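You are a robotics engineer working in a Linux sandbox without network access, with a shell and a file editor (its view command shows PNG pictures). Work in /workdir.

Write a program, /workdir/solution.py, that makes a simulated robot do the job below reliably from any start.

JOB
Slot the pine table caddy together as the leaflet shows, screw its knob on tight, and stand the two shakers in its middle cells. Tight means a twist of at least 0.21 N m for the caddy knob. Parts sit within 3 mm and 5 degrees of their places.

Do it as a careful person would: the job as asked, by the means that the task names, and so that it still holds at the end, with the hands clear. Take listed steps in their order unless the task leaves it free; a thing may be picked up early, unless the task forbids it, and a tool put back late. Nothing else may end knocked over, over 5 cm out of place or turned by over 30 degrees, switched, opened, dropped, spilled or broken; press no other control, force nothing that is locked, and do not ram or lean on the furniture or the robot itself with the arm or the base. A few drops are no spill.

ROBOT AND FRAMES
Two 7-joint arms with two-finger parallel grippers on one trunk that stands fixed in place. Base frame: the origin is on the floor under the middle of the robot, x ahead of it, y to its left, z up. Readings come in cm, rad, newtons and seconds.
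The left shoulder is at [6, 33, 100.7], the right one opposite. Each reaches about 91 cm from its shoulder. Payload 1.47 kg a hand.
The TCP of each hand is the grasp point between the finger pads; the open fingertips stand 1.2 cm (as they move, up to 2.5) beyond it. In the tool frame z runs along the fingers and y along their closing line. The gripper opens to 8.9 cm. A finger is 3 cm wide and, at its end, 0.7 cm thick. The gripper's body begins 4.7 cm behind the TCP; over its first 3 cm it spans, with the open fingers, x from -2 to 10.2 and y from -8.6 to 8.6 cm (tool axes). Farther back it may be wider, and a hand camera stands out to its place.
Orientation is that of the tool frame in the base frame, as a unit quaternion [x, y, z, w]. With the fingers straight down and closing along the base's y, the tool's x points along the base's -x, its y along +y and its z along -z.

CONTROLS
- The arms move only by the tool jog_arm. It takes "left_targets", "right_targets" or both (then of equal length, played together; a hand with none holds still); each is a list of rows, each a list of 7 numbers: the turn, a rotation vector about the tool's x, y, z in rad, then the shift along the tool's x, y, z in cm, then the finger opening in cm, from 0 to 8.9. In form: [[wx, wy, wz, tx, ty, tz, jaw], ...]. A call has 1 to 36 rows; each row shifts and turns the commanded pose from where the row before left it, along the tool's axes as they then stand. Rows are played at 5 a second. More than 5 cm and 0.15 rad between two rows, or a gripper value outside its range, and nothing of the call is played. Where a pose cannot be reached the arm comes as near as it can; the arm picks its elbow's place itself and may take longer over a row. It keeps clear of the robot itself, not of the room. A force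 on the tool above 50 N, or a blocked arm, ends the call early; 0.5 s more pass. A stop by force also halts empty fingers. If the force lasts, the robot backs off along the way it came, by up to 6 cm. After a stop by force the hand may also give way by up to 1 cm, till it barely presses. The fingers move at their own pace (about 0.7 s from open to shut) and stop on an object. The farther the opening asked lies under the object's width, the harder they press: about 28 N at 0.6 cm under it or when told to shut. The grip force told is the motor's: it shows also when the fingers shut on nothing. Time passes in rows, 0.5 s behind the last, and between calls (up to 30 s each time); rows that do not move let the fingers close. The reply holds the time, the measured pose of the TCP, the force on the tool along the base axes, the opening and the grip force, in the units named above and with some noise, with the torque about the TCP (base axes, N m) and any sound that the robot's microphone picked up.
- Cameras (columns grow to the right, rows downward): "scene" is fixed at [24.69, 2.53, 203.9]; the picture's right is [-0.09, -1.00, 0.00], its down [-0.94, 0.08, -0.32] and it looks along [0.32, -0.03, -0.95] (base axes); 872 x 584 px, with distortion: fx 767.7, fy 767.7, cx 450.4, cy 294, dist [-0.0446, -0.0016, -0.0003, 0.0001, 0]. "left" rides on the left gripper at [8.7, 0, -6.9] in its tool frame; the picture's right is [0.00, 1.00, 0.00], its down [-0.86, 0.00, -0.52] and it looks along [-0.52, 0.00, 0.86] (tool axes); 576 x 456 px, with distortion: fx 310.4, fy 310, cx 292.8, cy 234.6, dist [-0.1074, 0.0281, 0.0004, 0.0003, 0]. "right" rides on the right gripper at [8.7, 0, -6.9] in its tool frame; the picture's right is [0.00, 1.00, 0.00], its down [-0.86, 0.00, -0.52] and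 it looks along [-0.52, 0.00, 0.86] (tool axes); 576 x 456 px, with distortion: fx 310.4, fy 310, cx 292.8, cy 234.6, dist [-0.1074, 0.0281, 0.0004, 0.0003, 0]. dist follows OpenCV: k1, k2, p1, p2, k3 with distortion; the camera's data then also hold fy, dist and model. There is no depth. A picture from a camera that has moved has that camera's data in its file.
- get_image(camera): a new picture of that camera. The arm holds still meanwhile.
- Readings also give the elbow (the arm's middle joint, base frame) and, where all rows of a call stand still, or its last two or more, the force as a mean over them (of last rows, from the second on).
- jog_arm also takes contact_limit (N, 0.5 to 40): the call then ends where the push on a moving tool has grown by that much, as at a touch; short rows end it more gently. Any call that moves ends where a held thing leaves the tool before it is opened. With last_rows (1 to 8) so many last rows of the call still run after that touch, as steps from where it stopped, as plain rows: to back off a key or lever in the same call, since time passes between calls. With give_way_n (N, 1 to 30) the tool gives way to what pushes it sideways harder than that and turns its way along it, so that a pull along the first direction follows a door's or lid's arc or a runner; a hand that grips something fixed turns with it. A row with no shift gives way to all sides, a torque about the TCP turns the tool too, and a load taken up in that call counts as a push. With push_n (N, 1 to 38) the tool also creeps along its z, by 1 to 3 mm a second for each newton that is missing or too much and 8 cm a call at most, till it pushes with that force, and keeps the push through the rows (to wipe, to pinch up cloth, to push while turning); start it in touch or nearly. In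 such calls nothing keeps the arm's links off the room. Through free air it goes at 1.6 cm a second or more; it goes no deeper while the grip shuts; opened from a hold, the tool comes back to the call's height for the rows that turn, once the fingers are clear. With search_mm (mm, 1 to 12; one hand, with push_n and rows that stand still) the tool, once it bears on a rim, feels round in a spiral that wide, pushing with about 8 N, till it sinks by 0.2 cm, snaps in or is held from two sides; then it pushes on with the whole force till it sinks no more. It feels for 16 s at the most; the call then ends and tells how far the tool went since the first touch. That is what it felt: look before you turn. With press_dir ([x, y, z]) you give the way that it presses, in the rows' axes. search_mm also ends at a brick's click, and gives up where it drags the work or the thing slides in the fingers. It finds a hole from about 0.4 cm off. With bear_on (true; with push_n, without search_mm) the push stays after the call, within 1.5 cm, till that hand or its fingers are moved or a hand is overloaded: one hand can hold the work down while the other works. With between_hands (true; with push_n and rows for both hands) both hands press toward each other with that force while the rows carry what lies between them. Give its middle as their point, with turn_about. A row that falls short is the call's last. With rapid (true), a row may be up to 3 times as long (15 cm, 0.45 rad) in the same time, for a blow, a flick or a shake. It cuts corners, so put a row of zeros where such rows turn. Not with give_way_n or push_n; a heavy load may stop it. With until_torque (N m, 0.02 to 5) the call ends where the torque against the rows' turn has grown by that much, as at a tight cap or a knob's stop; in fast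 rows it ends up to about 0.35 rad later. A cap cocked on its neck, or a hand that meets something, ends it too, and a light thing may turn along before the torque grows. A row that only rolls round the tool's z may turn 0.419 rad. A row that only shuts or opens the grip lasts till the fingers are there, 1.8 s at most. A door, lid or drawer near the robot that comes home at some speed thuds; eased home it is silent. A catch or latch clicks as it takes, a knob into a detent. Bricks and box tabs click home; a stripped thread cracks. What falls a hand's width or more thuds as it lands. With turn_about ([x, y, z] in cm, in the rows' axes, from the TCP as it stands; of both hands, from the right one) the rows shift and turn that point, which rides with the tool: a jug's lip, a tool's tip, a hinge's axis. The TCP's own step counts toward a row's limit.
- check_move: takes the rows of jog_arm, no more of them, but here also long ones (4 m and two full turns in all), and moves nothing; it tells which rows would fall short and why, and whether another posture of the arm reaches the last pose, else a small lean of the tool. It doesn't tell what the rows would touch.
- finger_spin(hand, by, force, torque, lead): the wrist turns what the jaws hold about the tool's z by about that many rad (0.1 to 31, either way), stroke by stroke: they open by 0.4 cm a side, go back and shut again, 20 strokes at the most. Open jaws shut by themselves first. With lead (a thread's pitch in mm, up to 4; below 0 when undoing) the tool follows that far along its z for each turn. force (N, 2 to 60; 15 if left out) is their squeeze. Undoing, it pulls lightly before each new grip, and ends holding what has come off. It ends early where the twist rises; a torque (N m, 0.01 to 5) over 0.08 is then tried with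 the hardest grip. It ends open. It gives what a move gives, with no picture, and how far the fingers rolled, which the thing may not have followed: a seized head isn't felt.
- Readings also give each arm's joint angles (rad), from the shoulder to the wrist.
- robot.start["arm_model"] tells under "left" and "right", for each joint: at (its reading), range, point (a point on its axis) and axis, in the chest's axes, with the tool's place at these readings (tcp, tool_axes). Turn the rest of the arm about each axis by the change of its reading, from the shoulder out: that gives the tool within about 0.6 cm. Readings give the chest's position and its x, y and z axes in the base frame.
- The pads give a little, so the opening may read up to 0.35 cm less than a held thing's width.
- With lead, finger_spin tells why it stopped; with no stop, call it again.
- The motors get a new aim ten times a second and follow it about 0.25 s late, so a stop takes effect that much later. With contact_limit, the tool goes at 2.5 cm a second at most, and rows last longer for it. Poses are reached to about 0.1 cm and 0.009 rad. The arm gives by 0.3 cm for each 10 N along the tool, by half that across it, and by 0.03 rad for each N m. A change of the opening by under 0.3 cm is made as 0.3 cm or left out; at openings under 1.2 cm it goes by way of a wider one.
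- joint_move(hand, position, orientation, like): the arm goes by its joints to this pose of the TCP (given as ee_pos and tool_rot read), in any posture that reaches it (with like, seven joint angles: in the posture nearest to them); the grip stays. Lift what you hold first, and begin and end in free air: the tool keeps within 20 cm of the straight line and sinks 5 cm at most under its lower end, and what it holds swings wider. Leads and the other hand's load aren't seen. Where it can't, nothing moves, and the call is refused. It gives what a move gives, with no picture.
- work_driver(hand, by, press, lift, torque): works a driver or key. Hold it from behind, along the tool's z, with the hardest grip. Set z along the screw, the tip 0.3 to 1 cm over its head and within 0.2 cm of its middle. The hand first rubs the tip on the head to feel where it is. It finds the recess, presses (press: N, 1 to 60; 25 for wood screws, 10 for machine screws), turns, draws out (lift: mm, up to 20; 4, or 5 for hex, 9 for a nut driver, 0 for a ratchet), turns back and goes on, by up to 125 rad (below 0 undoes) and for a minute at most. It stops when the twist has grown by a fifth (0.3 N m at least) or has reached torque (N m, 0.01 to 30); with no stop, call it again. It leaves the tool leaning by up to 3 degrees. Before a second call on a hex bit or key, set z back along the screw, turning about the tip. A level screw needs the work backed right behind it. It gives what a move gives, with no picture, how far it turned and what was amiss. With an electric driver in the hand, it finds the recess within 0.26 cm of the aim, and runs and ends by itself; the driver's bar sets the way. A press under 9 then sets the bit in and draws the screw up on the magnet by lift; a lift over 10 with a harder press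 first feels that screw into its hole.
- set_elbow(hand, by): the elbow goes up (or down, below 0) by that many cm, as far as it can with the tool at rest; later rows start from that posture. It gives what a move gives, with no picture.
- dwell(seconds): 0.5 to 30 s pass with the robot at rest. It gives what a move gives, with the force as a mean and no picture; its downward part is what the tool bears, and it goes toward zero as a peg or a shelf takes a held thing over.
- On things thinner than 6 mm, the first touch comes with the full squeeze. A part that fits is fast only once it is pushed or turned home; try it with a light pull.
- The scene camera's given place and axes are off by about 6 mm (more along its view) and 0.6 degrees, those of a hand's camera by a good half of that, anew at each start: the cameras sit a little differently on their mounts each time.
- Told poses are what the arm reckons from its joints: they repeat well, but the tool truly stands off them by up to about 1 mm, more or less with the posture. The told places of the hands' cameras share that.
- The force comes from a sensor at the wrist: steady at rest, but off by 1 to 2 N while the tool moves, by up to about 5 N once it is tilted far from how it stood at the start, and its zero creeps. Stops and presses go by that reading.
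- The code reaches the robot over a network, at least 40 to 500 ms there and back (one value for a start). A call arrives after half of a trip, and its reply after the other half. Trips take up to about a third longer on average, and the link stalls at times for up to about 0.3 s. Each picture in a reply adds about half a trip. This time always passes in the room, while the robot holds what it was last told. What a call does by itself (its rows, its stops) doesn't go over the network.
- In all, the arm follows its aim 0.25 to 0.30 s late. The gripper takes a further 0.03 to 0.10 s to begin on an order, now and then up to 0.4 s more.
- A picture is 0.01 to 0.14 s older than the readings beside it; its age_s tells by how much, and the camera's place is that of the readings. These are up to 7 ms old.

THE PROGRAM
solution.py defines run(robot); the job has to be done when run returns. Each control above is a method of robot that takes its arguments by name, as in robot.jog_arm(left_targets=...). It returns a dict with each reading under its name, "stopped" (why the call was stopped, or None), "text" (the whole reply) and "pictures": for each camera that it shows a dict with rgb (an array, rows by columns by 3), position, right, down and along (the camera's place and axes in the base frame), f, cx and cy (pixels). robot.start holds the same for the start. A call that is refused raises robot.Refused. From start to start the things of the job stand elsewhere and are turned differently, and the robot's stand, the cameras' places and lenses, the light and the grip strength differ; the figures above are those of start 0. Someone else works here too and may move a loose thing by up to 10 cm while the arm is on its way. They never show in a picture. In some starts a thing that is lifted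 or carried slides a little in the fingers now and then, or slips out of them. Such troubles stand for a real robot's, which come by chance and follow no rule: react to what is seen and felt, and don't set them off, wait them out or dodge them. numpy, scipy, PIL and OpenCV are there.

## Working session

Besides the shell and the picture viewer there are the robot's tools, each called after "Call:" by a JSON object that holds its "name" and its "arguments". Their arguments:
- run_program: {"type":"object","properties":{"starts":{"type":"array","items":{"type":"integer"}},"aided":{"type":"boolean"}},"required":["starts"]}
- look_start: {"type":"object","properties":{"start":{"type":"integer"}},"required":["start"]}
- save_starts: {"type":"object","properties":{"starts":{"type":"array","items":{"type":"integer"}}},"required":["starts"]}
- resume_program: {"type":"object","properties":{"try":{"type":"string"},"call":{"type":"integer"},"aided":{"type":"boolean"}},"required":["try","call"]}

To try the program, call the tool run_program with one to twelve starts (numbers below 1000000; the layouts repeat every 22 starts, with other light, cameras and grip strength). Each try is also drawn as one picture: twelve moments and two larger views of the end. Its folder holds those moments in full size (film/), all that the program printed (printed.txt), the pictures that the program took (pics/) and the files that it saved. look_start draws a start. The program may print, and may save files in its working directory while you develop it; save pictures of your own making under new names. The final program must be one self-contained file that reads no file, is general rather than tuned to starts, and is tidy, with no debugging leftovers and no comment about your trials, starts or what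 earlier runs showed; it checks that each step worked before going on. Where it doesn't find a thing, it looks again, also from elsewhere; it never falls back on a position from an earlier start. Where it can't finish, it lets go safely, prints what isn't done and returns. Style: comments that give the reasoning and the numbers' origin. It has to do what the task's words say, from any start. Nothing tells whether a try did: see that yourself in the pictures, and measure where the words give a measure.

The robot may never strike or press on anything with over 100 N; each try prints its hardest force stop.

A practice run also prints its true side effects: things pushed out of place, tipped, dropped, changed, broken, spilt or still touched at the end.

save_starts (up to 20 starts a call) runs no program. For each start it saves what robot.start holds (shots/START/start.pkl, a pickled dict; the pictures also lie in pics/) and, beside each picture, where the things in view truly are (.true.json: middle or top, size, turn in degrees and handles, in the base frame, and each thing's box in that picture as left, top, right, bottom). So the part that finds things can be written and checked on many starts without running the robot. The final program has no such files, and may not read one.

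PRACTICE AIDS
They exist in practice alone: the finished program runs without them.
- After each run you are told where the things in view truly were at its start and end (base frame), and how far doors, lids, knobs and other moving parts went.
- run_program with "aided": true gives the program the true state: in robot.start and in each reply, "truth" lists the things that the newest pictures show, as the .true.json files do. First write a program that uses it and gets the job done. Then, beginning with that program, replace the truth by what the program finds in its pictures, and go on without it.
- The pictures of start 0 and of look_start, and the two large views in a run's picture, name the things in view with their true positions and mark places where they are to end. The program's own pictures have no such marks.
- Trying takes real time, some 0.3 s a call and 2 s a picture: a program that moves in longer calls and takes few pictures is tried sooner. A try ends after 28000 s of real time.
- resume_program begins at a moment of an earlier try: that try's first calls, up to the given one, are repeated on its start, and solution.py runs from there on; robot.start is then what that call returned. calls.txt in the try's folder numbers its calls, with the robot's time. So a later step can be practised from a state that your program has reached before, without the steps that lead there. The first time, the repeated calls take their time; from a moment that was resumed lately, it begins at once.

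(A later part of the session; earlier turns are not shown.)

```bash
cd /workdir; sed -n 1,340p src/70_handling.py
```

```text
# ---------------------------------------------------------------- taking and placing

SLIDE = vec(0.4, 0.03, 0.4, 0.5 * DEG, 5 * DEG, 0.5 * DEG)  # of a thing between the pads
ROLL = vec(0, 0, 0, 2 * DEG, 0, 2 * DEG)                    # a thick thing may also roll there
OTHER_ARM = vec(0.25, 0.25, 0.25, 0.004, 0.004, 0.004)      # how far the two arms disagree
HAND_OVER = 8.0                                             # its cost, beside those of grips

# A way to hold a thing: tool pose, the point between the pads, its width there, the opening,
# and the side from which the hand comes.
Grip = collections.namedtuple("Grip", "pose point width opening cost away", defaults=[EZ])
# A pose for a thing, with the height over it from which it has to go straight down.
Goal = collections.namedtuple("Goal", "pose entry cost")


# How the fingers come in round a turned thing: (room beyond its width, shift along their closing
# line, cost). Off centre, one finger slips in between it and what it has rolled against.
APPROACHES = ((2.3, 0, 0.25), (1.2, 0, 0.5), (1.4, 0.8, 3.5), (1.4, -0.8, 3.5))


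def upright_grips(body):
    """From above: a shaker by its cap, the knob by its bulb, the floor by its post."""
    # The pads reach 2.4 cm beyond the TCP. Only the tips take a cap, so that the palm stays
    # above the knob when the shaker stands in its cell.
    tcp, height, width, tilts = {
        "knob": (6.1, 5.8, 3.1, (0, 10, 20, 30)),
        "caddy floor": (7.4, 6.5, 0.6, (10, 20, 30, 40)),
    }.get(body.name, (SHAKER_HEIGHT + 0.3, 8.5, 3.5, (0, 8, 16, 24, 32)))
    point = body.world().out(EZ * height)
    # A knob that has fallen into a cell leaves room only for the tips, or for a part of the pads.
    offsets = itertools.product((0, -0.7, 0.7), (0, 1.3)) if body.shapes is KNOB else [(0, 0)]
    for yaw, tilt, (room, aside, cost), (shift, back) in itertools.product(
            range(0, 360, 15), tilts, APPROACHES if is_turned(body) else APPROACHES[:2], offsets):
        R = tool_axes(yaw * DEG, tilt * DEG)
        yield Grip(Frame(point - R @ vec(shift, aside, tcp - height + back), R), point,
                   width, width + room, cost + 2 * (abs(shift) + back))


def lying_grips(body):
    """Across a lying knob or shaker, near its top; the tips reach just past its axis. Where it
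    has fallen against something, also farther along. Places are (height, cost)."""
    places = ([(5.8, 0), (2.9, 4), (0.9, 5)] if body.shapes is KNOB else
              [(6.0, 0), (8.3, 3), (3.5, 3), (1.5, 4)])
    pose = body.world()
    # Banking lifts one finger over the cutting board's rim; a steep thing allows any bank.
    banks = (-14, 14) + (-60, -40, 40, 60, 90) * int(abs(pose.R[2, 2]) > 0.6)
    slants = [(0, 0), (-12, 0), (12, 0), *((0, bank) for bank in banks)]
    for (height, extra), side, (skew, bank), tilt in itertools.product(
            places, (0, 180), slants, (-30, -20, -10, 0, 15, 30)):
        yaw = heading(pose.R[:, 2]) + (side + skew) * DEG
        R = rot(pose.R[:, 2] * bank * DEG) @ tool_axes(yaw, tilt * DEG)
        point = pose.out(EZ * height)
        width = 2 * body.shapes[0].radius(height + vec(-1.3, 0, 1.3)).max()     # under a pad
        for back, shift, (room, aside, cost) in itertools.product(
                (1.3, 1.8), (0, -0.7, 0.7), APPROACHES):
            cost += extra + 0.06 * min(abs(skew + bank), 14) + 0.7 * abs(shift) + 1.5 * (back - 1.3)
            tool = Frame(point - R @ vec(shift, aside, back), R)
            yield Grip(tool, point, width, width + room, cost)


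def top_grips(board):
    """By the faces, over the middle of the upper edge, with the camera looking along it.
    Off the middle the board may swing; a shallow grip is for one that another has fallen against.
    """
    pose, (_, half, height) = board.world(), board.high
    for side, tilt, x, depth in itertools.product(
            (0, 180), range(10, 41, 5), (0, -1, -2.5, -4), (0.6, -1.1)):
        along = pose.R @ spin(side * DEG)
        tool = Frame(pose.t + along @ vec(x, 0, height - depth), along @ tool_axes(0, tilt * DEG))
        cost = 0.01 * abs(tilt - 25) - 0.9 * x + 4 * (depth < 0)
        yield Grip(tool, tool.out((1.5 - depth / 2) * EZ), 2 * half, 2 * half + 2.4, cost,
                   -tool.R[:, 2] if board.tipped else EZ)


def rim_grips(board):
    """By the faces, anywhere round the rim."""
    length, half, height = board.high
    for turn, side in itertools.product((0, 90, 180, 270), (0, 180)):
        rim = board.world() @ Frame(board.pivot, rot(EY * turn * DEG) @ spin(side * DEG))
        span, out = (height / 2, length) if turn % 180 else (length, height / 2)
        for x, tilt, depth, room in itertools.product(
                np.linspace(2.2 - span, span - 2.2, int(span) // 2 * 2 - 1), (-30, -10, 10, 30, 50),
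                (0.5, -0.7), (2.4, 1.2)):
            tool = rim @ Frame((x, 0, out - depth), tool_axes(0, tilt * DEG))
            cost = 1.5 + 0.1 * abs(x) + 0.01 * abs(tilt - 10) - 0.5 * depth + 0.6 / room
            yield Grip(tool, tool.out(1.5 * EZ), 2 * half, 2 * half + room, cost, -tool.R[:, 2])


def flat_grips(board):
    """Across a board that lies on a face, from edge to edge; the tips reach nearly through."""
    pose, (length, half, height) = board.world(), board.high
    face = pose.R @ rot(-EX * np.sign(pose.R[2, 1]) * np.pi / 2)     # its z is the upper face's
    places = [0] + [s * x for x in (3.4, 6.8, 10.2, length - 0.5) for s in (-1, 1) if x < length]
    for x, side, tilt, bank, reach, room in itertools.product(
            places, (0, 180), (0, -12, 12, -25, 25), (0, -12, 12, -24, 24),
            (0.7, -0.15, -0.35), (2.2, 1.1)):
        low = TAB * (board.shapes is SIDE_RAIL and abs(x) != 6.8)
        width, depth = height - low, 2 * half + reach
        R = face @ rot(EX * bank * DEG) @ tool_axes(side * DEG, tilt * DEG)
        # Aslant, one finger has to go deeper for the other to catch, and a corner leads.
        depth += width / 2 * abs(np.sin(bank * DEG)) - 1.5 * abs(np.sin(tilt * DEG))
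        tips = pose.out((x, 0, low + width / 2)) + (half - depth) * face[:, 2]
        cost = (0.6 / (2 * half + reach) + 0.05 * abs(tilt) + 0.1 * abs(bank) + 0.6 / room
                + 0.3 * abs(abs(x) - 6.8))      # out of the middle, which the other hand will take
        yield Grip(Frame(tips - fingertip(width) * R[:, 2], R), tips - 0.3 * R[:, 2], width,
                   min(width + room, OPEN), cost, -R[:, 2])


def grips(body):
    """The ways to take a thing that leave it room in front of the palm."""
    if body.shapes is FLOOR:
        return list(upright_grips(body))
    if is_turned(body):
        ways = upright_grips(body) if stands(body) else lying_grips(body)
    elif body.tipped:
        ways = [*top_grips(body), *rim_grips(body), *flat_grips(body)]
    else:
        ways = top_grips(body)
    return [g for g in ways if (body.distance(g.pose.out(PALM[:, :3])) - PALM[:, 3]).min() > 0.2]


def carried(grip, move):
    """The grip, moved along with what it is on."""
    away = grip.away if grip.away is EZ else move.R @ grip.away
    return grip._replace(pose=move @ grip.pose, point=move.out(grip.point), away=away)


def over_top(pose, body):
    """The tool's pose raised till the fingertips can pass over the body."""
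    tips = (pose.carry(hand_balls(1.0)) @ vec(0, 0, 1, -1)).min()
    return pose.moved(EZ * (body.top() + SAFE + 0.4 - tips))


def before(grip, body):
    """Where the hand stands before it comes in for a grip."""
    return over_top(grip.pose, body) if grip.away is EZ else grip.pose.moved(5.5 * grip.away)


def fingertips_on(point, yaw, tilt):
    """The tool pose at which the shut fingertips touch a level face at this point."""
    R = tool_axes(yaw, tilt)
    return Frame(point - fingertip(0) * R[:, 2] + 1.5 * np.sin(tilt) * EZ, R)


def turns(pose, count):
    """The pose turned about the vertical through its origin, in equal steps."""
    return [Frame(pose.t, spin(2 * np.pi * k / count) @ pose.R, pose.parent) for k in range(count)]


class Handling(Crew):

    def __init__(self, robot):
        super().__init__(robot)
        self.shunned = []       # tool poses at which a grip has failed

    def crowding(self, arm, pose, gaps, ignore, away=EZ):
        """How tight it is round a hand that comes in to this pose; infinite if too tight."""
        poses = [pose.moved(away * back) for back in (0, 2, 4)]
        if away is not EZ:
            poses += [pose.moved(5.5 * away + rise * EZ) for rise in (0, 3, 6)]
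        room = self.scene.clearance(np.vstack([arm.balls(*poses, gap=gap) for gap in gaps]), ignore)
        return np.inf if room < 0.08 else 0.5 / (min(room, 2) + 0.2)

    def best_goal(self, arm, body, in_hand, width, goals, limit=np.inf):
        """The goal that suits an arm holding the body in this way, as (cost, goal)."""
        back, best = in_hand.inverse(), (limit, None)
        poses = [goal.pose.world() @ back for goal in goals]
        costs = (arm.strain(poses, [goal.entry + 1 for goal in goals])
                 + [goal.cost for goal in goals] + self.whim(len(goals)))
        load = self.scene.family(body)
        for i in np.argsort(costs)[:30]:
            if costs[i] + 0.2 >= best[0]:
                break
            cost = costs[i] + self.crowding(arm, poses[i], (width, width + 1.2), load)
            if cost < best[0]:
                best = cost, goals[i]
        return best

    def onward(self, arm, body, grip, goals, limit=np.inf):
        """The cost of bringing the body to a goal with this grip; infinite if over the limit."""
        in_hand = grip.pose.inverse() @ body.world()
        cost, goal = self.best_goal(arm, body, in_hand, grip.width, goals, limit)
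        if not goal:
            return np.inf
        # If the arm can't follow the way there, it has to swing the load high up.
        way = arm.path(grip.pose, goal.pose.world().moved(EZ * goal.entry) @ in_hand.inverse())
        return cost + 4 * (arm.follow(arm.posture(grip.pose), way) is None)

    def plan(self, body, goals):
        """The arm and grip that suit both the thing's place and one of the goals, or None."""
        choices, options = grips(body), []
        hands = np.array([g.pose.carry(hand_balls(round(g.width, 1))) for g in choices])
        room = self.scene.room(hands[..., :3].reshape(-1, 3), [body]) - hands[..., 3].ravel()
        choices = list(itertools.compress(choices, room.reshape(len(hands), -1).min(1) > 0))
        shunned = [3 * sum(np.all(np.less(g.pose.apart(p), (2.5, 20 * DEG))) for p in self.shunned)
                   for g in choices]
        for arm in self.arms * bool(choices):
            costs = arm.strain([g.pose for g in choices], 3) + self.whim(len(choices)) + shunned
            options += [(g.cost + cost, arm, g) for g, cost in zip(choices, costs)]
        limit, best = 30.0, None
        for cost, arm, grip in sorted(options, key=lambda option: option[0]):
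            if cost + 0.4 >= limit:
                break
            cost += self.crowding(arm, grip.pose, (grip.width, grip.opening), [body], grip.away)
            if cost < limit and body.parent is None:    # it has to show when the hand is over it
                eye, points = before(grip, body).out(CAMERA), body.world().out(body.balls[::2, :3])
                hidden = np.any([b.hides(eye, points) for b in self.scene.besides([body])], 0)
                cost += 5 * hidden.mean() ** 2
            if cost + 0.2 < limit:
                cost += min(self.onward(arm, body, grip, goals, limit - cost - 0.1),
                            HAND_OVER if body.tipped and body in self.scene.boards else np.inf)
                if cost < limit:
                    limit, best = cost, (arm, grip)
        return best

    def take(self, body, goals):
        """Pick a thing up in a way that suits the goals. Returns the arm, or None if none does."""
        for arm in self.arms:
            if arm.held is body:
                return arm
        unseen = False
        for _ in range(7):
            if self.doubtful:
                self.take_stock()
            choice = self.plan(body, goals())
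            if not choice:
                return None
            arm, grip = choice
            if arm is not self.worker:
                self.withdraw(arm.other)
                self.worker = arm
            # Look once more with the fingers just clear of it: someone may have moved it meanwhile.
            believed = body.world()
            jaw = OPEN if grip.away is EZ else grip.opening
            self.travel(arm, arm.leaned(before(grip, body)), jaw)
            view = self.look(arm)
            if self.scene.floor in self.doubtful:
                raise Trouble("the caddy floor has been moved")
            if not self.sees(body, [view], 0.5 if body.tipped else 1.0):
                # Either it has been moved, or the rack that it stands in.
                self.shunned.append(grip.pose)
                if body.parent and unseen:
                    self.lose(body)
                self.scene.forget(body.chain()[-1])
                self.take_stock()
                unseen = True
                continue
            self.doubtful.discard(body)
            if not self.doubtful and np.all(np.less(body.world().apart(believed), (0.8, 8 * DEG))):
                grip = carried(grip, body.world() @ believed.inverse())
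                if self.close_on(arm, grip):
                    arm.hold(body, grip.point)
                    self.scene.missed.pop(body, None)
                    arm.go(arm.leaned(arm.tool.moved(2.5 * EZ)), pace=1.5)
                    return arm
        raise Trouble(f"the {body.name} couldn't be taken")

    def close_on(self, arm, grip):
        """Come in round a thing and shut the fingers; says whether they have it."""
        hover = grip.pose.moved(grip.away * ((arm.tool.t - grip.pose.t) @ grip.away))
        arm.jaw = grip.opening
        arm.go(arm.path(arm.tool.world(), arm.leaned(hover)))
        arm.move(arm.path(hover, grip.pose), pace=0.5, contact_limit=6)
        if arm.at(grip.pose, 0.3, 2 * DEG):
            arm.set_jaw(0)
            if -0.4 < arm.gap - grip.width < 0.3 and arm.gap > 0.3:
                return True
            arm.jaw = grip.opening
        arm.move(arm.path(arm.tool.world(), hover))
        self.shunned.append(grip.pose)
        return False

    def plan_drag(self, board):
        """How to draw a board into the open and nearer, as (arm, tool pose, shift)."""
        scene, pose, options = self.scene, board.world(), []
        rim = pose.out(board.balls[:, :3])
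        if min(rack.distance(rim).min() for rack in (scene.long_rack, scene.short_rack)) < 0.3:
            raise Trouble(f"the {board.name} is out of reach, and its rack would slide with it")
        rim = rim + 0.4 * EZ    # raised off what it rests on
        rim = rim[scene.room(rim, [board]) > 0]
        upper = board.middle() + board.high[1] * EZ
        tools = [fingertips_on(upper + x * pose.R[:, 0], yaw * DEG, tilt * DEG)
                 for x in (0, -4, 4) for yaw in range(0, 360, 45) for tilt in (0, 15, 30, 45)]
        for length, turn in itertools.product((5, 2.5), range(0, 360, 15)):
            shift = length * spin(turn * DEG) @ EX
            way = rim + np.linspace(0, 1, 16)[:, None, None] * shift
            grazes = (scene.room(way.reshape(-1, 3), [board]) < -0.05).reshape(16, -1).any(0).sum()
            if grazes < 6 and (scene.mat.into(board.middle() + shift)[0] > -13 or shift[0] > -1):
                room = np.minimum(scene.room(way[-1], [board, scene.mat]), 3)
                gain = room.min() + 5 * room.mean() - 0.4 * shift[0] - 0.5 * grazes - self.whim()
                for arm in self.arms:
                    costs = arm.strain(tools, 4) + arm.strain(stack(tools).moved(shift), 4)
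                    options += [(cost - gain, arm, tool, shift)
                                for cost, tool in zip(costs, tools) if cost < np.inf]
        for _, arm, tool, shift in sorted(options, key=lambda option: option[0]):
            if all(self.crowding(arm, tool.moved(share * shift), [0], [board]) < 1.5
                   for share in (0, 0.5, 1)):
                return arm, tool, shift
        raise Trouble(f"the {board.name} is out of reach")

    def drag(self, board):
        """Move a board that can't be taken as it lies: the pads grip it better than the table."""
        arm, tool, shift = self.plan_drag(board)
        self.withdraw(arm.other)
        self.travel(arm, arm.leaned(over_top(tool, board)), 0)
        arm.feel(tool.moved(-1.5 * EZ), 5, 0.3, 2)
        start = arm.tool.world()
        arm.move(arm.path(start, start.moved(shift)), pace=0.6, push_n=7)
        board.put(board.world().moved(shift))
        self.let_go_of_all()
        self.lose(board)
        self.take_stock()

    def plan_meeting(self, giver, goals):
        """Where the other hand can take over the held board, as (giver's pose, taker's grip).
        It takes it so that it can go on to a goal; failing that, by an end, to hand it back."""
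        scene, taker, board = self.scene, giver.other, giver.held
        offers, giving = [], giver.tool.carry(hand_balls(round(giver.gap + 1, 1)))
        for grip in grips(board):
            if grip.width < grip.opening - 2 < 2:
                room = between(giving, grip.pose.carry(hand_balls(round(grip.opening, 1))))
                in_hand = grip.pose.inverse() @ board.world()
                if room > 1:
                    cost, _ = self.best_goal(taker, board, in_hand, grip.width, goals)
                    in_way = max(9 - norm(in_hand.out(board.high * EZ)), 0)
                    offers.append((grip.cost + 4 / min(room, 4) + min(cost, HAND_OVER + 2 + in_way),
                                   carried(grip, giver.tool.inverse())))
        # The board is tried in all attitudes, over the cutting board's near half, above the caddy.
        places = [scene.mat.out((x, 0, z)) * [1, 0, 1] + y * EY
                  for x in (-12, -5) for y in (-8, 0, 8, 16) for z in (17, 23)]
        attitudes = [spin(yaw * DEG) @ rot(EY * pitch * DEG) @ rot(EX * roll * DEG)
                     for yaw in range(0, 360, 30) for pitch in (0, -25, 25, -55, 55)
                     for roll in range(0, 360, 30)]
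        poses = stack([Frame(p - R @ board.pivot, R) @ giver.in_hand().inverse()
                       for p in places for R in attitudes])
        strains = giver.strain(poses) + 0.05 * (poses.t[:, 2] - scene.top())
        easy = np.argsort(strains)[:1500]
        poses, strains, options = Frame(poses.t[easy], poses.R[easy]), strains[easy], []
        for cost, grip in sorted(offers, key=lambda offer: offer[0])[:120]:
```

```bash
cd /workdir; sed -n 341,700p src/70_handling.py
```

```text
            costs = cost + strains + self.whim(len(easy)) + np.maximum(
                *(taker.strain(poses @ grip.pose.moved(back * grip.away)) for back in (0, 8)))
            options += [(costs[i], Frame(poses.t[i], poses.R[i]), grip)
                        for i in np.argsort(costs)[:8]]
        for cost, pose, grip in sorted(options, key=lambda option: option[0]):
            if cost == np.inf:
                break
            taking = pose @ grip.pose
            ready = taking @ Frame(-8 * EZ)
            giving = giver.swept(pose, pose @ Frame(-6 * EZ))
            coming = taker.balls(*(ready.moved(up * EZ) for up in (0, 4, 8, 12)), gap=grip.opening)
            both = np.vstack([giving, coming, taker.balls(taking)])
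            if (scene.clearance(both, [board]) > SAFE + 0.5
                    and between(coming, giver.swept(pose)) > APART + 0.3
                    and between(giver.balls(pose)[-4:], taker.balls(taking)) > APART
                    and between(giver.balls(pose), taker.balls(taking)[-4:]) > APART):
                return pose, grip
        raise Trouble(f"there is no way to pass the {board.name} to the other hand")

    def hand_over(self, giver, goals):
        """Pass the held board to the other hand; returns that arm."""
        taker, board = giver.other, giver.held
        self.withdraw(taker)
        self.withdraw(giver)
        self.sight_held(giver, [giver.look()])
        board.tipped = True
        pose, grip = self.plan_meeting(giver, goals)
        grip = carried(grip, giver.in_hand().inverse())
        self.travel(giver, pose)
        self.travel(taker, (board.world() @ grip.pose) @ Frame(-8 * EZ), grip.opening)
        # The taker goes by its own camera, since the two arms don't quite agree.
        seen = new_board(board.name, board.shapes)
        seen.put(board.world())
        seen.tipped = True
        self.scene.known.remove(board)
        shown = self.sees(seen, [taker.look()], 0.7)
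        self.scene.known.append(board)
        grip = carried(grip, seen.world())
        if not shown or not self.close_on(taker, grip):
            raise Trouble(f"the {taker.side} hand didn't get hold of the {board.name}")
        giver.let_go().put(seen.world())
        taker.hold(board, grip.point)
        giver.jaw = min(round(giver.gap + 2, 1), OPEN)
        giver.move(giver.path(giver.tool.world(), giver.tool @ Frame(-6 * EZ)), pace=1.5)
        self.withdraw(giver)
        self.worker = taker
        return taker

    def choose(self, arm, goals, limit=np.inf):
        """The best of the goals for the thing as it now sits in the fingers, or None."""
        return self.best_goal(arm, arm.held, arm.in_hand(), arm.gap, goals, limit)[1]

    def sight_held(self, arm, views):
        """Find how the held thing sits in the fingers: it can slide and swing between the pads."""
        scene, body, pinch = self.scene, arm.held, arm.pinch
        others, results = scene.besides([body]), []
        if body is scene.floor:     # it hangs level, but turns about its round post
            for _ in range(2):
                sweep(views, [body], others, body, {2: (0.6, 0.15), 5: (8 * DEG, 0.5 * DEG)}, 30)
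            scene.adjust(views, [body], {body: vec(0.15, 0.15, 0.3, DEG, DEG, 5 * DEG)})
            return scene.scores[body][0]
        before = Frame(pinch.t, pinch.R)
        for slant in (0, -12, 12, -24, 24, -36, 36, -48, 48):
            pinch.t, pinch.R = before.t.copy(), before.R @ rot(EY * slant * DEG)
            if arm.gap > 4.2:       # a board held by its edges may have squared itself to the pads
                sweep(views, [body], others, pinch, {2: (0.6, 0.2), 3: (14 * DEG, DEG)}, 24)
            ranges = {0: (1, 0.125), 2: (1, 0.125), 4: (6 * DEG, DEG)}
            sweep(views, [body], others, pinch, ranges, 24)
            scene.adjust(views, [body], {pinch: SLIDE + ROLL * (arm.gap > 1.5)})
            results.append((scene.scores[body][0] - 0.004 * abs(slant), pinch.t, pinch.R))
            if results[-1][0] > 0.55:
                break
        score, pinch.t, pinch.R = max(results, key=lambda result: result[0])
        if score < 0.8 * SHOWN:
            pinch.t, pinch.R = before.t, before.R
        return score

    def release(self, arm):
        """Open the fingers as far as there is room, and rise clear of the thing."""
        body = arm.let_go()
        for room in (2.4, 1.8, 1.2):
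            arm.jaw = round(arm.gap + room, 1)
            if self.scene.clearance(arm.balls(gap=arm.jaw), [body]) > 0.4:
                break
        start = arm.tool.world()
        arm.move(arm.path(start, over_top(start, body)), pace=1.5)
        arm.set_jaw(OPEN)

    def let_go_of_all(self):
        """Open the hands that carry nothing, and lift them clear."""
        for arm in sorted(self.arms, key=lambda a: -a.tool.t[2]):
            if not arm.held and arm.jaw != OPEN:
                arm.jaw = max(arm.jaw, round(min(arm.gap + 1.5, OPEN), 1))
                arm.move(arm.path(arm.tool.world(), arm.tool.moved(5.5 * EZ)), pace=2)
                arm.set_jaw(OPEN)

    def regroup(self):
        """After trouble: see how a load now hangs before it is moved, get clear and take stock."""
        for arm in self.arms:
            if arm.held:
                self.sight_held(arm, [arm.look(), arm.other.look()])
        self.let_go_of_all()
        self.take_stock()

    def set_down(self, body, goals):
        """Carry a thing to one of some places on the table; says whether any could be reached."""
        arm = self.take(body, goals)
        goal = arm and self.choose(arm, goals())
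        if not goal:
            return False

        def over(rise):
            return goal.pose.moved(EZ * rise) @ arm.in_hand().inverse()

        self.travel(arm, arm.leaned(over(arm.sag() + 0.8)))
        self.sight_held(arm, [self.look(arm)])
        arm.go(arm.leaned(over(1.7)))
        # The table is felt for, as the thing may have slid in the fingers unseen.
        if arm.feel(over(-1), 4, 0.4, 1.3) > 1.8:
            raise Trouble(f"the {body.name} met something above the table")
        self.release(arm)
        if stands(body):
            body.put(Frame(np.r_[body.t[:2], goal.pose.t[2]], swing(body.R[:, 2], EZ) @ body.R))
        if not self.sees(body, [self.look(arm)]):
            self.lose(body)
            self.take_stock()
        self.doubtful.discard(body)
        return True

    # -- fitting parts into the caddy

    def post_watcher(self, arm, goal):
        """Have the free hand watch from the side, where the working hand's camera is blind."""
        watcher, body, seat = arm.other, arm.held, goal.pose.world()
        target = seat.t + EZ * (goal.entry + 1)
        lowest = seat @ arm.in_hand().inverse()
        highest, lift = lowest.moved(EZ * (goal.entry + 5)), EZ * (goal.entry + 0.5)
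        avoid = np.vstack([arm.swept(), arm.swept(lowest, highest, gap=OPEN)])
        hand = Body("hand", hand_shapes(round(arm.gap, 1)), lowest.t + lift, lowest.R)
        foot = body.balls[np.argsort(body.balls[:, 2])[:len(body.balls) // 3], :3]
        foot = seat.out(foot * [1, 1, 0.5]) + lift
        # The own camera looks along a board; for a round thing, toward the hand's far side.
        blind = unit((target - hand.out(CAMERA)) * [1, 1, 0]) if is_turned(body) else seat.R[:, 0]

        def merit(eye):
            end_on = abs(unit((target - eye) * [1, 1, 0]) @ blind)
            return 1 - 0.5 * hand.hides(eye, foot).mean() - max(end_on - 0.7, 0)

        _, pose = self.vantage(watcher, target, (45, 35, 55, 27), 25, avoid, merit)
        # A hand that already has a good view stays where it is.
        camera = watcher.tool @ Frame(CAMERA, rot(-EY * CAMERA_TILT))
        up, aside, ahead = camera.into(target)
        in_picture = ahead < 35 and abs(aside) < 0.4 * ahead and -0.2 < up / ahead < 0.45
        if (in_picture and watcher.jaw == OPEN and merit(camera.t) > 0.8
                and self.is_free(watcher, watcher.tool, avoid)):
            return
        self.travel(watcher, pose or watcher.rest, OPEN)

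    def sight_caddy(self, arm):
        """Locate the caddy with both cameras, in this arm's reckoning; returns the views."""
        scene = self.scene
        views = own, side = self.look(arm), self.look(arm.other)
        caddy = scene.family(scene.floor)
        if not self.sees(scene.floor, [own], 0.7) and not self.sees(scene.floor, views):
            raise Trouble("the caddy isn't where it was")
        ranges = {0: (0.8, 0.1), 1: (0.8, 0.1), 2: (0.4, 0.4)}
        sweep([side], caddy, scene.known, side.slack, ranges, 20)
        scene.adjust(views, caddy, {scene.floor: UPRIGHT, side.slack: OTHER_ARM})
        return views

    def line_up(self, arm, pose):
        """Look and correct till the held thing hangs at a pose given in the floor's axes."""
        scene, body = self.scene, arm.held

        def miss():
            ends = np.array([body.low, body.high]) * [1, 0, 1]
            return np.abs((body.world().out(ends) - pose.world().out(ends)) * [1, 1, 0.3]).max()

        for _ in range(4):
            views = self.sight_caddy(arm)
            if self.sight_held(arm, views) < 0.8 * SHOWN:
                raise Trouble(f"the {body.name} doesn't show in the fingers")
            scene.adjust(views, [*scene.family(scene.floor), body], {
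                scene.floor: UPRIGHT, views[1].slack: OTHER_ARM,
                arm.pinch: SLIDE + ROLL * (arm.gap > 1.5)})
            near = miss() < 0.2 and arm.at(pose.world() @ arm.in_hand().inverse(), 0.5)
            for _ in range(2 if near else 1):
                if miss() > 0.05:       # the joints have 0.75 mm of play each way
                    arm.go(arm.leaned(pose.world() @ arm.in_hand().inverse()), pace=1.5)
            if near:
                return

    def fit_in(self, body, goals, aside=0.0):
        """Lower a part into its place in the caddy; says whether any place could be reached.

        aside: how far outward it keeps till the last centimetre.
        """
        if self.is_in(body, goals):
            return True
        arm = self.take(body, lambda: goals)
        if not arm:
            return False
        for _ in range(3 * (body in self.scene.boards)):
            if self.choose(arm, goals, 20):
                break
            arm = self.hand_over(arm, goals)
        goal = self.choose(arm, goals)
        if not goal and body in self.scene.boards:
            raise Trouble(f"the {body.name} can't be brought to its place as it is held")
        if not goal:
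            return False
        seat = goal.pose
        out = unit(seat.t * [1, 1, 0]) * aside

        def over(rise, shift=out):
            return Frame(seat.t + EZ * rise + shift, seat.R, seat.parent)

        def tool(rise, shift=out):
            return over(rise, shift).world() @ arm.in_hand().inverse()

        def lower(rise, shift, force=5):
            arm.feel(tool(rise, shift), force, 0.4 if goal.entry > 2 and force < 10 else 0.2, 0.5)
            return body.world().t[2] - seat.world().t[2]

        self.travel(arm, arm.leaned(tool(goal.entry + 1 + arm.sag(), 4 * out)))
        self.post_watcher(arm, goal)
        for attempt in range(3):
            self.line_up(arm, over(goal.entry + 0.5))
            if aside and lower(0.7, out) < 0.9:
                arm.go(tool(0.7, 0))
            shift = np.zeros(3)
            high = lower(-0.3, shift)
            # The post fits to within 1 mm. What stands on the rim is tried a bit to each side.
            for turn in range(0, 360, 60) if not aside else ():
                if abs(high - goal.entry) < 0.4:
                    shift = spin((turn + 30 * attempt) * DEG) @ EX * (0.13 + 0.04 * attempt)
                    for _ in range(2):
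                        arm.move(tool(goal.entry + 0.5, shift))
                    high = lower(-0.3, shift)
            if 0.2 < high < goal.entry - 0.3 and not aside:     # it has gone in, but rubs
                high = lower(-0.3, shift, 12)
            if high < 0.35:
                self.release(arm)
                body.put(seat.world())
                if not self.verify(arm, body, seat):
                    raise Trouble(f"the {body.name} doesn't sit in its place")
                return True
            start = arm.tool.world()
            arm.go(arm.path(start, start.moved(EZ * (goal.entry + 1 - high))), pace=1.5)
        raise Trouble(f"the {body.name} stops {high:.1f} cm above its place")

    def is_in(self, body, goals):
        """Whether a fresh look shows the part in its place already, as after a fall into it."""
        pose = body.world()
        seat = min((goal.pose for goal in goals), key=lambda seat: seat.world().apart(pose)[1])
        near = norm(seat.world().t - pose.t) < 1.3 and lean(body) < 10 * DEG
        if not near or any(arm.held is body for arm in self.arms):
            return False
        arm = self.look_at(body.middle(), (25, 35, 15), 21)
        return bool(arm) and self.verify(arm, body, seat)

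    def offset(self, body, seat, views):
        """How far a part is off its seat: (sideways, in height, slant); infinite if unseen."""
        scene = self.scene
        # The post leaves the knob only its height, and a shaker has nothing to be stuck on.
        side, rise = 0.1 if body is scene.knob else 0.5, 0.1 if body in scene.shakers else 1.2
        ranges = {0: (side, 0.1), 1: (side, 0.1), 2: (rise, 0.1)}
        sweep(views, [body], scene.known, body, ranges, 24)
        free = np.r_[side / 2, side / 2, rise / 3, vec(6, 6, 2) * side * DEG]
        scene.adjust(views, [body], {body: free})
        if scene.judge([body], views) < 0.8 * SHOWN:
            return [np.inf] * 3
        ends = [body.pivot + s * EX * body.high * (not is_turned(body)) for s in (-1, 1)]
        shift = body.out(ends) - seat.out(ends)
        slant = angle_between(body.R[:, 2], seat.R[:, 2])
        return norm(shift[:, :2], axis=1).max(), shift[:, 2].max(), slant

    def verify(self, arm, body, seat):
        """Check in pictures that a part sits in its place; a board that stands proud is pressed."""
        scene = self.scene
        # 3 mm and 5 degrees are allowed. A board that is down is held nearer than that by its
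        # joints, so for boards the height decides. The knob is drawn down by its thread.
        limits = ((0.45, 0.2, 7 * DEG) if body in scene.boards else
                  (0.27, 0.27, 4.5 * DEG) if body in scene.shakers else (0.3, 0.6, 5 * DEG))
        body.put(body.world(), scene.floor)
        for _ in range(3):
            body.home, body.tipped = Frame(seat.t, seat.R), False
            body.play = JOINT_PLAY * (3 if is_turned(body) else 1)
            offset = self.offset(body, seat, self.sight_caddy(arm))
            if np.all(np.less(offset, limits)):
                return True
            if is_turned(body) or offset[0] == np.inf or not self.press(arm, body):
                break
        body.put(body.world())
        body.home, body.tipped = None, body in scene.boards
        return False

    def press(self, arm, board):
        """Press on a board's higher end with the shut fingers; says whether that could be done."""
        pose, height = board.world(), board.high[2]
        end = np.sign(pose.R[2, 0]) * (5 if abs(pose.R[2, 0]) > 0.5 * DEG else 1.8)
        point, options = pose.out((end, 0, height)), []
        for side, tilt in itertools.product((90, 270), (0, 10, 20)):    # the tips lie across it
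            tool = fingertips_on(point, heading(pose.R[:, 0]) + side * DEG, tilt * DEG)
            cost = arm.strain([tool], 3)[0] + 0.03 * tilt + self.crowding(arm, tool, [0], [board])
            options.append((cost, tool))
        cost, tool = min(options, key=lambda option: option[0])
        if cost == np.inf:
            return False
        self.travel(arm, tool.moved(2.5 * EZ), 0)
        arm.feel(tool.moved(-2 * EZ), 12, 0.3, 2)
        arm.move(tool.moved(4 * EZ))
        arm.set_jaw(OPEN)
        return True
```

```bash
cd /workdir; cat src/80_job.py
```

```text
# ---------------------------------------------------------------- the job

ON_POST = 0.9       # how far the knob slides onto the post before the thread begins
PITCH = 0.1         # of that thread
TIGHT = 0.3         # N m: well over the 0.21 asked for, and under the 0.44 at which the pads slip
CELL_AT = 3.55      # a middle cell's centre, half way between middle rail and side rail
CADDY = [block(-12, 12, -8.5, 8.5, 0, 8.6)]


class Job(Handling):

    def __init__(self, robot):
        super().__init__(robot)
        self.site = None        # the room that the caddy will take up
        self.laid_at = None     # where its floor was laid

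    # -- making room

    def choose_site(self):
        """Where on the cutting board the caddy is built: across the robot, between the racks,
        and near enough for the far rail, the last cross board and the far cell."""
        scene, (left, right) = self.scene, self.arms
        loose = [scene.knob, *scene.shakers]
        ignore, options = [scene.mat, *scene.family(scene.floor), *loose], []
        for x, y in itertools.product(np.arange(-7.4, 4), np.arange(-12, 12.1, 0.5)):
            site = Body("site", CADDY, scene.mat.out((x, y, 0)), scene.mat.R @ spin(np.pi / 2))
            if scene.clearance(site.carry(site.balls), ignore) < 1.5:
                continue
            rail = Frame(site.out((0, -RAIL_AT, 8)), site.R @ tool_axes(np.pi, 30 * DEG))
            cross = Frame(site.out((10.2, 0, 13)), site.R @ tool_axes(-np.pi / 2, 35 * DEG))
            cell = Frame(site.out((0, -CELL_AT, 19.5)), tool_axes(0))
            spare = min(left.spare(rail), right.spare(cross), max(a.spare(cell) for a in self.arms))
            crowd = sum(self.in_the_way(b, site) for b in loose)
            options.append((min(spare, 1.5) + 0.1 * spare - 0.5 * crowd, site))
        if not options:
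            raise Trouble("there is no room to build the caddy")
        self.site = max(options, key=lambda option: option[0])[1]

    @staticmethod
    def in_the_way(body, site, room=2.8):
        """Whether a loose thing is too near the caddy for the hands to work on either."""
        balls = body.world().carry(body.balls)
        return (site.distance(balls[:, :3]) - balls[:, 3]).min() < room

    def spots(self, body, arms):
        """Free places on the cutting board or beside it, from where one of the arms can go on."""
        scene, options = self.scene, []
        ignore = [scene.mat, body]

        def spare(arm, point):
            return arm.spare(Frame(np.r_[point[:2], scene.top() + 13], tool_axes(0)))

        # The arm that brings the thing there has to reach the place as well.
        reach = min(-2, max(spare(arm, body.middle()) for arm in self.arms))
        carriers = ([arm for arm in self.arms if arm.held is body]
                    or [arm for arm in self.arms if spare(arm, body.middle()) >= reach])
        for x, y in itertools.product(np.arange(-13.5, 12, 1.5), np.arange(-49.5, 50, 1.5)):
            if 33.5 < abs(y) < 40:      # not on the cutting board's rim
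                continue
            point = scene.mat.out((x, y, 0))
            point[2] = scene.support(point)
            # The knob is laid pointing away, so it can't roll toward the table's edge.
            pose = lying(body, 0).moved(point) if body is scene.knob else Frame(point)
            if body is scene.knob and x < -11.5:
                continue
            body_balls = pose.carry(body.balls)
            room = min(scene.clearance(body_balls, ignore),
                       (self.site.distance(body_balls[:, :3]) - body_balls[:, 3]).min() - 2)
            if room > 1.2:
                least = min(max(spare(arm, point) for arm in group) for group in (arms, carriers))
                # Near the table's edges, what slipped or toppled could roll off.
                edge = 0.3 * max(-10 - x, 0) + 0.1 * max(abs(y) - 33, 0)
                edge *= 3 if body is scene.knob else 1
                cost = 0.6 * (4 - min(room, 4)) + 0.8 * (1.5 - min(least, 1.5)) + edge
                options.append((cost + 0.01 * norm(point - self.site.middle()), pose))
        goals = []
        for cost, pose in sorted(options, key=lambda option: option[0]):
            if all(norm(pose.t - goal.pose.t) > 2.9 for goal in goals) and len(goals) < 120:
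                goals += [Goal(p, 1, cost) for p in turns(pose, 1 if body is scene.knob else 18)]
        # A knob that can only be held from above is stood on its foot instead.
        for goal in goals[:8] * (body is scene.knob):
            point = goal.pose.out(body.pivot)
            upright = Frame(np.r_[point[:2], scene.support(point)])
            goals += [Goal(p, 1, goal.cost + 8) for p in turns(upright, 12)]
        return goals

    def put_aside(self, body, arms):
        if not self.set_down(body, lambda: self.spots(body, arms)):
            raise Trouble(f"there is no way to put the {body.name} aside")

    def make_room(self, body, room=1.5):
        """Put aside what would hinder the work on a body: what a hand still holds, what is at
        the caddy, and a standing shaker that the body has fallen against."""
        scene = self.scene
        fallen = not body.parent and (body.tipped or not stands(body))
        loose = sorted((*scene.shakers, scene.knob), key=lambda b: (not b.parent, not stands(b)))
        for other in loose:
            if other is body or other.home or any(arm.held is body for arm in self.arms):
                continue
            balls = body.world().carry(body.balls)
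            room_to_body = (other.distance(balls[:, :3]) - balls[:, 3]).min()
            against = fallen and stands(other) and room_to_body < 1.2
            arms = self.arms if other is scene.knob else self.cell_arms()
            if other.parent:
                self.put_aside(other, arms)
            elif against or self.in_the_way(other, self.site, room):
                # What can't be taken, as when the body lies on it, has to wait.
                if self.set_down(other, functools.partial(self.spots, other, arms)) and against:
                    self.doubtful.add(body)

    def cell_arms(self):
        """The arm that reaches straight down into the far cell best, as a list."""
        cell = Frame(self.site.world().out((0, -CELL_AT, 19.5)), tool_axes(0))
        return [max(self.arms, key=lambda arm: arm.spare(cell))]

    def place_floor(self):
        floor = self.scene.floor
        self.choose_site()
        # A bare floor is the same turned by half; its axes are then taken as those of the site.
        sites = turns(self.site, 1 if self.scene.family(floor)[1:] else 2)
        for _ in range(4):
            self.make_room(floor, 2.8)
            for site in sites:
                if not floor.parent and np.all(np.less(floor.apart(site), (0.8, 4 * DEG))):
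                    floor.put(floor @ site.inverse() @ self.site)
                    self.site.put(floor.world(), floor)
                    self.laid_at = floor.world()
                    return
            if not self.set_down(floor, lambda: [Goal(site, 1, 0) for site in sites]):
                raise Trouble("the caddy floor is out of reach")
        raise Trouble("the caddy floor doesn't stay in its place")

    def keep_floor(self):
        """Bring the floor back if it has been moved, since the far cell is at the end of the
        arms' reach. Once cross boards are in, the fingers can't get at the post."""
        floor = self.scene.floor
        moved = floor.parent or np.any(np.greater(floor.world().apart(self.laid_at), (2, 8 * DEG)))
        if moved and len(self.scene.family(floor)) <= 3:
            self.place_floor()

    # -- the leaflet's steps; seats are in the floor's axes (x to the left, y toward the robot)

    def place_board(self, boards, places, yaw, entry):
        """Slot one of some like boards in at one of the free places, at the first if it can be."""
        scene = self.scene
        if not any(arm.held in boards for arm in self.arms):
            self.keep_floor()
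        used = [b for b in boards if b.parent is scene.floor]
        places = [p for p in places if all(norm(b.t - p) > 3 for b in used)]
        goals = [Goal(seat, entry, 5 * k) for k, place in enumerate(places[:2])
                 for seat in turns(Frame(place, spin(yaw), scene.floor), 2)]
        # One in a hand comes first, then one that has fallen, then the nearest in the rack, which
        # has no others to pass over.
        boards = sorted((b for b in boards if b not in used), key=lambda b: (
            bool(b.home), b.parent is None, norm(b.middle() - scene.floor.middle())))
        for _ in range(3):
            for board in boards:
                self.make_room(board)
                if self.fit_in(board, goals):
                    # Another may have leaned on this one.
                    return self.doubtful.update(b for b in boards if b.parent is None)
                if board.tipped and self.in_the_way(board, self.site, 0.5):
                    break
            if boards[0].tipped:
                self.drag(boards[0])
        raise Trouble(f"the {boards[0].name} is out of reach")

    def place_side_rail(self):
        """The far one first; the tabs go 1 cm into the floor."""
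        places = [(0, y, FLOOR_THICK - TAB) for y in (-RAIL_AT, RAIL_AT)]
        self.place_board(self.scene.side_rails, places, 0, TAB)

    def place_cross_board(self, k):
        """It meets the side rails 4.6 cm above the floor."""
        self.place_board(self.scene.cross_boards, [(-CROSS_AT[k], 0, FLOOR_THICK)], np.pi / 2, 4.6)

    def place_middle_rail(self):
        self.place_board([self.scene.middle_rail], [(0, 0, FLOOR_THICK)], 0, POST_TOP - FLOOR_THICK)

    def bring(self, body, goals, arms, **options):
        """Fit a loose thing in; if no arm can do that in one go, by way of a place between."""
        if self.failures > 1 and any(arm.held is body for arm in self.arms):
            self.put_aside(body, arms)      # for a fresh grip
        for _ in range(3):
            self.make_room(body)
            if self.fit_in(body, goals, **options):
                return
            self.put_aside(body, arms)
        raise Trouble(f"the {body.name} is out of reach")

    def place_knob(self):
        seat = Frame(EZ * (POST_TOP - ON_POST), parent=self.scene.floor)
        self.bring(self.scene.knob, [Goal(p, ON_POST, 0) for p in turns(seat, 24)], self.arms)

    def place_shaker(self, k):
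        """The far cell first, for the shaker that is nearer to the arm that can reach it."""
        scene, arms = self.scene, self.cell_arms() if k == 0 else self.arms
        free = [b for b in scene.shakers if not b.home]
        seat = Frame((0, (-CELL_AT, CELL_AT)[k], FLOOR_THICK), parent=scene.floor)
        # One that is in a hand, or was left on the caddy, comes first.
        body = min(free, key=lambda b: (b.parent is None, not self.in_the_way(b, self.site),
                                        not stands(b), norm(b.middle() - arms[0].shoulder)))
        if not stands(body) and body.parent is None:
            self.make_room(body)
            self.put_aside(body, arms)
        # In the cell's middle the glass would graze the knob's bulb on its way down.
        self.bring(body, [Goal(p, 7.2, 0) for p in turns(seat, 36)], arms, aside=0.45)

    # -- screwing the knob on

    def holds(self, arm):
        """Grips on an arm's own side that keep the caddy from turning: the end of the outer cross
        board that sticks out toward the robot, or the end of the middle rail."""
        floor, s = self.scene.floor.world(), arm.sign
        for tilt in (45, 55, 70):
            for place, yaw, width, cost in (((10.2 * s, 10.0, 6.8), -90, 0.8, 0),
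                                            ((9.6 * s, 0, 9.3), 90 + 90 * s, 1.4, 0.5)):
                pose = floor @ Frame(place, tool_axes(yaw * DEG, tilt * DEG))
                yield Grip(pose, pose.t, width, width + 2.0, cost)

    def plan_screwing(self):
        """The turning arm, the other arm's grip, and the first and last yaw of a stroke."""
        scene, options = self.scene, []
        top = scene.knob.world().out(6.1 * EZ)
        arm = max(self.arms, key=lambda a: a.spare(Frame(top, tool_axes(0))))
        yaws = arm.azimuth(top) + np.arange(130, -131, -13) * DEG
        hands = [arm.balls(Frame(top, tool_axes(yaw)), gap=4.5) for yaw in yaws]
        for grip in self.holds(arm.other):
            cost = (grip.cost + arm.other.strain([grip.pose], 4)[0] + self.crowding(
                arm.other, grip.pose, (grip.width, grip.opening), scene.family(scene.floor)))
            holder = arm.other.balls(grip.pose, gap=grip.width)
            free = [between(hand, holder) > APART for hand in hands]
            groups = itertools.groupby(range(len(yaws)), free.__getitem__)
            runs = [list(run) for is_free, run in groups if is_free]
            run = max(runs, key=len, default=[])
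            if len(run) > 8:
                options.append((cost - 0.1 * len(run), grip, yaws[run[0]], yaws[run[-1]]))
        cost, *choice = min(options, key=lambda option: option[0], default=[np.inf])
        if cost == np.inf:
            raise Trouble("there is no way to hold the caddy while its knob is turned")
        return arm, *choice

    def hold_caddy(self, arm, grip):
        floor = self.scene.floor
        own = floor.world().inverse() @ grip.pose
        self.travel(arm, grip.pose.moved(6 * EZ), OPEN)
        if not self.sees(floor, [arm.look()]):
            raise Trouble("the caddy isn't where it was")
        pose = floor.world() @ own
        arm.jaw = grip.opening
        arm.go(pose.moved(5 * EZ))
        if arm.feel(pose, 6, 0.5, 0.2) > 0.3:
            raise Trouble("the holding hand met the caddy too soon")
        arm.set_jaw(0)
        if abs(arm.gap - grip.width) > 0.3:
            raise Trouble("the holding hand didn't get hold of the caddy")

    def stroke(self, arm, start, angle, step, **options):
        """Grip the knob, turn it by an angle, let go and turn back; returns (turned, stopped)."""
        arm.set_jaw(0)
        if not 2.6 < arm.gap < 3.4:
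            self.lose(self.scene.knob)
            raise Trouble("the knob isn't between the fingers")
        count, before = int(np.ceil(abs(angle) / step)), arm.twist(arm.tool)
        row = vec(0, 0, 1, 0, 0, PITCH / (2 * np.pi)) * angle / count
        stopped = arm.play([row] * count, **options)
        turned = before - arm.twist(arm.tool)
        arm.set_jaw(4.5)
        back = arm.twist(arm.tool) - arm.twist(start)
        count = int(np.ceil(abs(back) / 0.38)) or 1
        arm.play([vec(0, 0, back / count, 0, 0, 0)] * count + [np.zeros(6)])
        # The hand may have given way; put it over the post again, at the height it has come to.
        start = Frame(np.r_[start.t[:2], arm.tool.t[2]], start.R)
        if not arm.at(start, 0.08, DEG):
            arm.go(start)
        return turned, "torque" in stopped

    def tighten_knob(self):
        scene, knob = self.scene, self.scene.knob
        if not knob.home:
            self.place_knob()
        arm, grip, first, last = self.plan_screwing()
        self.withdraw(arm)
        self.hold_caddy(arm.other, grip)
        height = 6.1 + knob.t[2]
        hover = Frame(scene.floor.out(EZ * (height + 5)), tool_axes(first))
        self.travel(arm, arm.leaned(hover), OPEN)
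        if not self.sees(scene.floor, [arm.look()]):
            raise Trouble("the caddy isn't where it was")
        start = Frame(scene.floor.out(EZ * height), tool_axes(first))
        arm.jaw = 5.0
        arm.go(arm.path(arm.tool.world(), start.moved(3 * EZ)))
        if arm.feel(start, 6, 0.5, 0.2) > 0.3:
            raise Trouble("the turning hand met the knob too soon")
        # The thread is six turns long. A push sets it in; quick strokes end as the twist rises.
        total, stopped = self.stroke(arm, start, first - last, 0.3, push_n=5)
        while not stopped and total < 10 * 2 * np.pi:
            turned, stopped = self.stroke(arm, start, first - last, 0.36, until_torque=0.2)
            total += max(turned, 0.5)
        # The reading at rest relaxes, so tight means: a fresh grip meets that twist again at once.
        tight = False
        for _ in range(6 if stopped else 0):
            turned, stopped = self.stroke(arm, start, 1.5, 0.1, until_torque=TIGHT)
            tight = stopped and turned < 0.4
            if tight:
                break
        self.let_go_of_all()
        seat = Frame(EZ * (FLOOR_THICK + scene.middle_rail.high[2]), parent=scene.floor)
        knob.put(seat.world(), scene.floor)
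        if not tight:
            raise Trouble("the knob doesn't get tight")
        if not self.verify(arm, knob, seat):
            raise Trouble("the knob doesn't sit on the middle rail")

    # -- the whole

    def steps(self):
        partial = functools.partial
        return [("find the parts", self.survey),
                ("lay the caddy floor ready", self.place_floor),
                *[(f"slot in side rail {k + 1}", self.place_side_rail) for k in range(2)],
                *[(f"slot in cross board {k + 1}", partial(self.place_cross_board, k))
                  for k in range(4)],
                ("slot in the middle rail", self.place_middle_rail),
                ("put the knob on the post", self.place_knob),
                ("screw the knob tight", self.tighten_knob),
                *[(f"stand shaker {k + 1} in its cell", partial(self.place_shaker, k))
                  for k in range(2)]]

    def attempt(self, name, step):
        """Do a step; after trouble, get clear, take stock and try again."""
        self.failures, self.shunned = 0, []
        for count in range(7):
            try:
                if count and step != self.survey:
                    self.regroup()
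                step()
                return True
            except Dropped as slip:
                self.lose(slip.body)
                print(f"{name}: {slip}")
            except Trouble as trouble:
                self.failures += 1
                print(f"{name}: {trouble}")
        return False

    def finish(self):
        """Put back what is still held, and take the hands away."""
        for arm in self.arms:
            with contextlib.suppress(Trouble):
                if arm.held:
                    self.travel(arm, arm.leaned(arm.taken_at.moved(3.5 * EZ)))
                    arm.feel(arm.over_source(self.scene.top() - MAT_THICK - 0.5), 5, enough=0.8)
                    self.release(arm)
        with contextlib.suppress(Trouble):
            self.let_go_of_all()
            for arm in self.arms:
                self.withdraw(arm)


def run(robot):
    job = Job(robot)
    steps = job.steps()
    while steps and job.attempt(*steps[0]):
        steps.pop(0)
    job.finish()
    print("Not done: " + "; ".join(name for name, _ in steps) if steps else "The caddy is done.")
```

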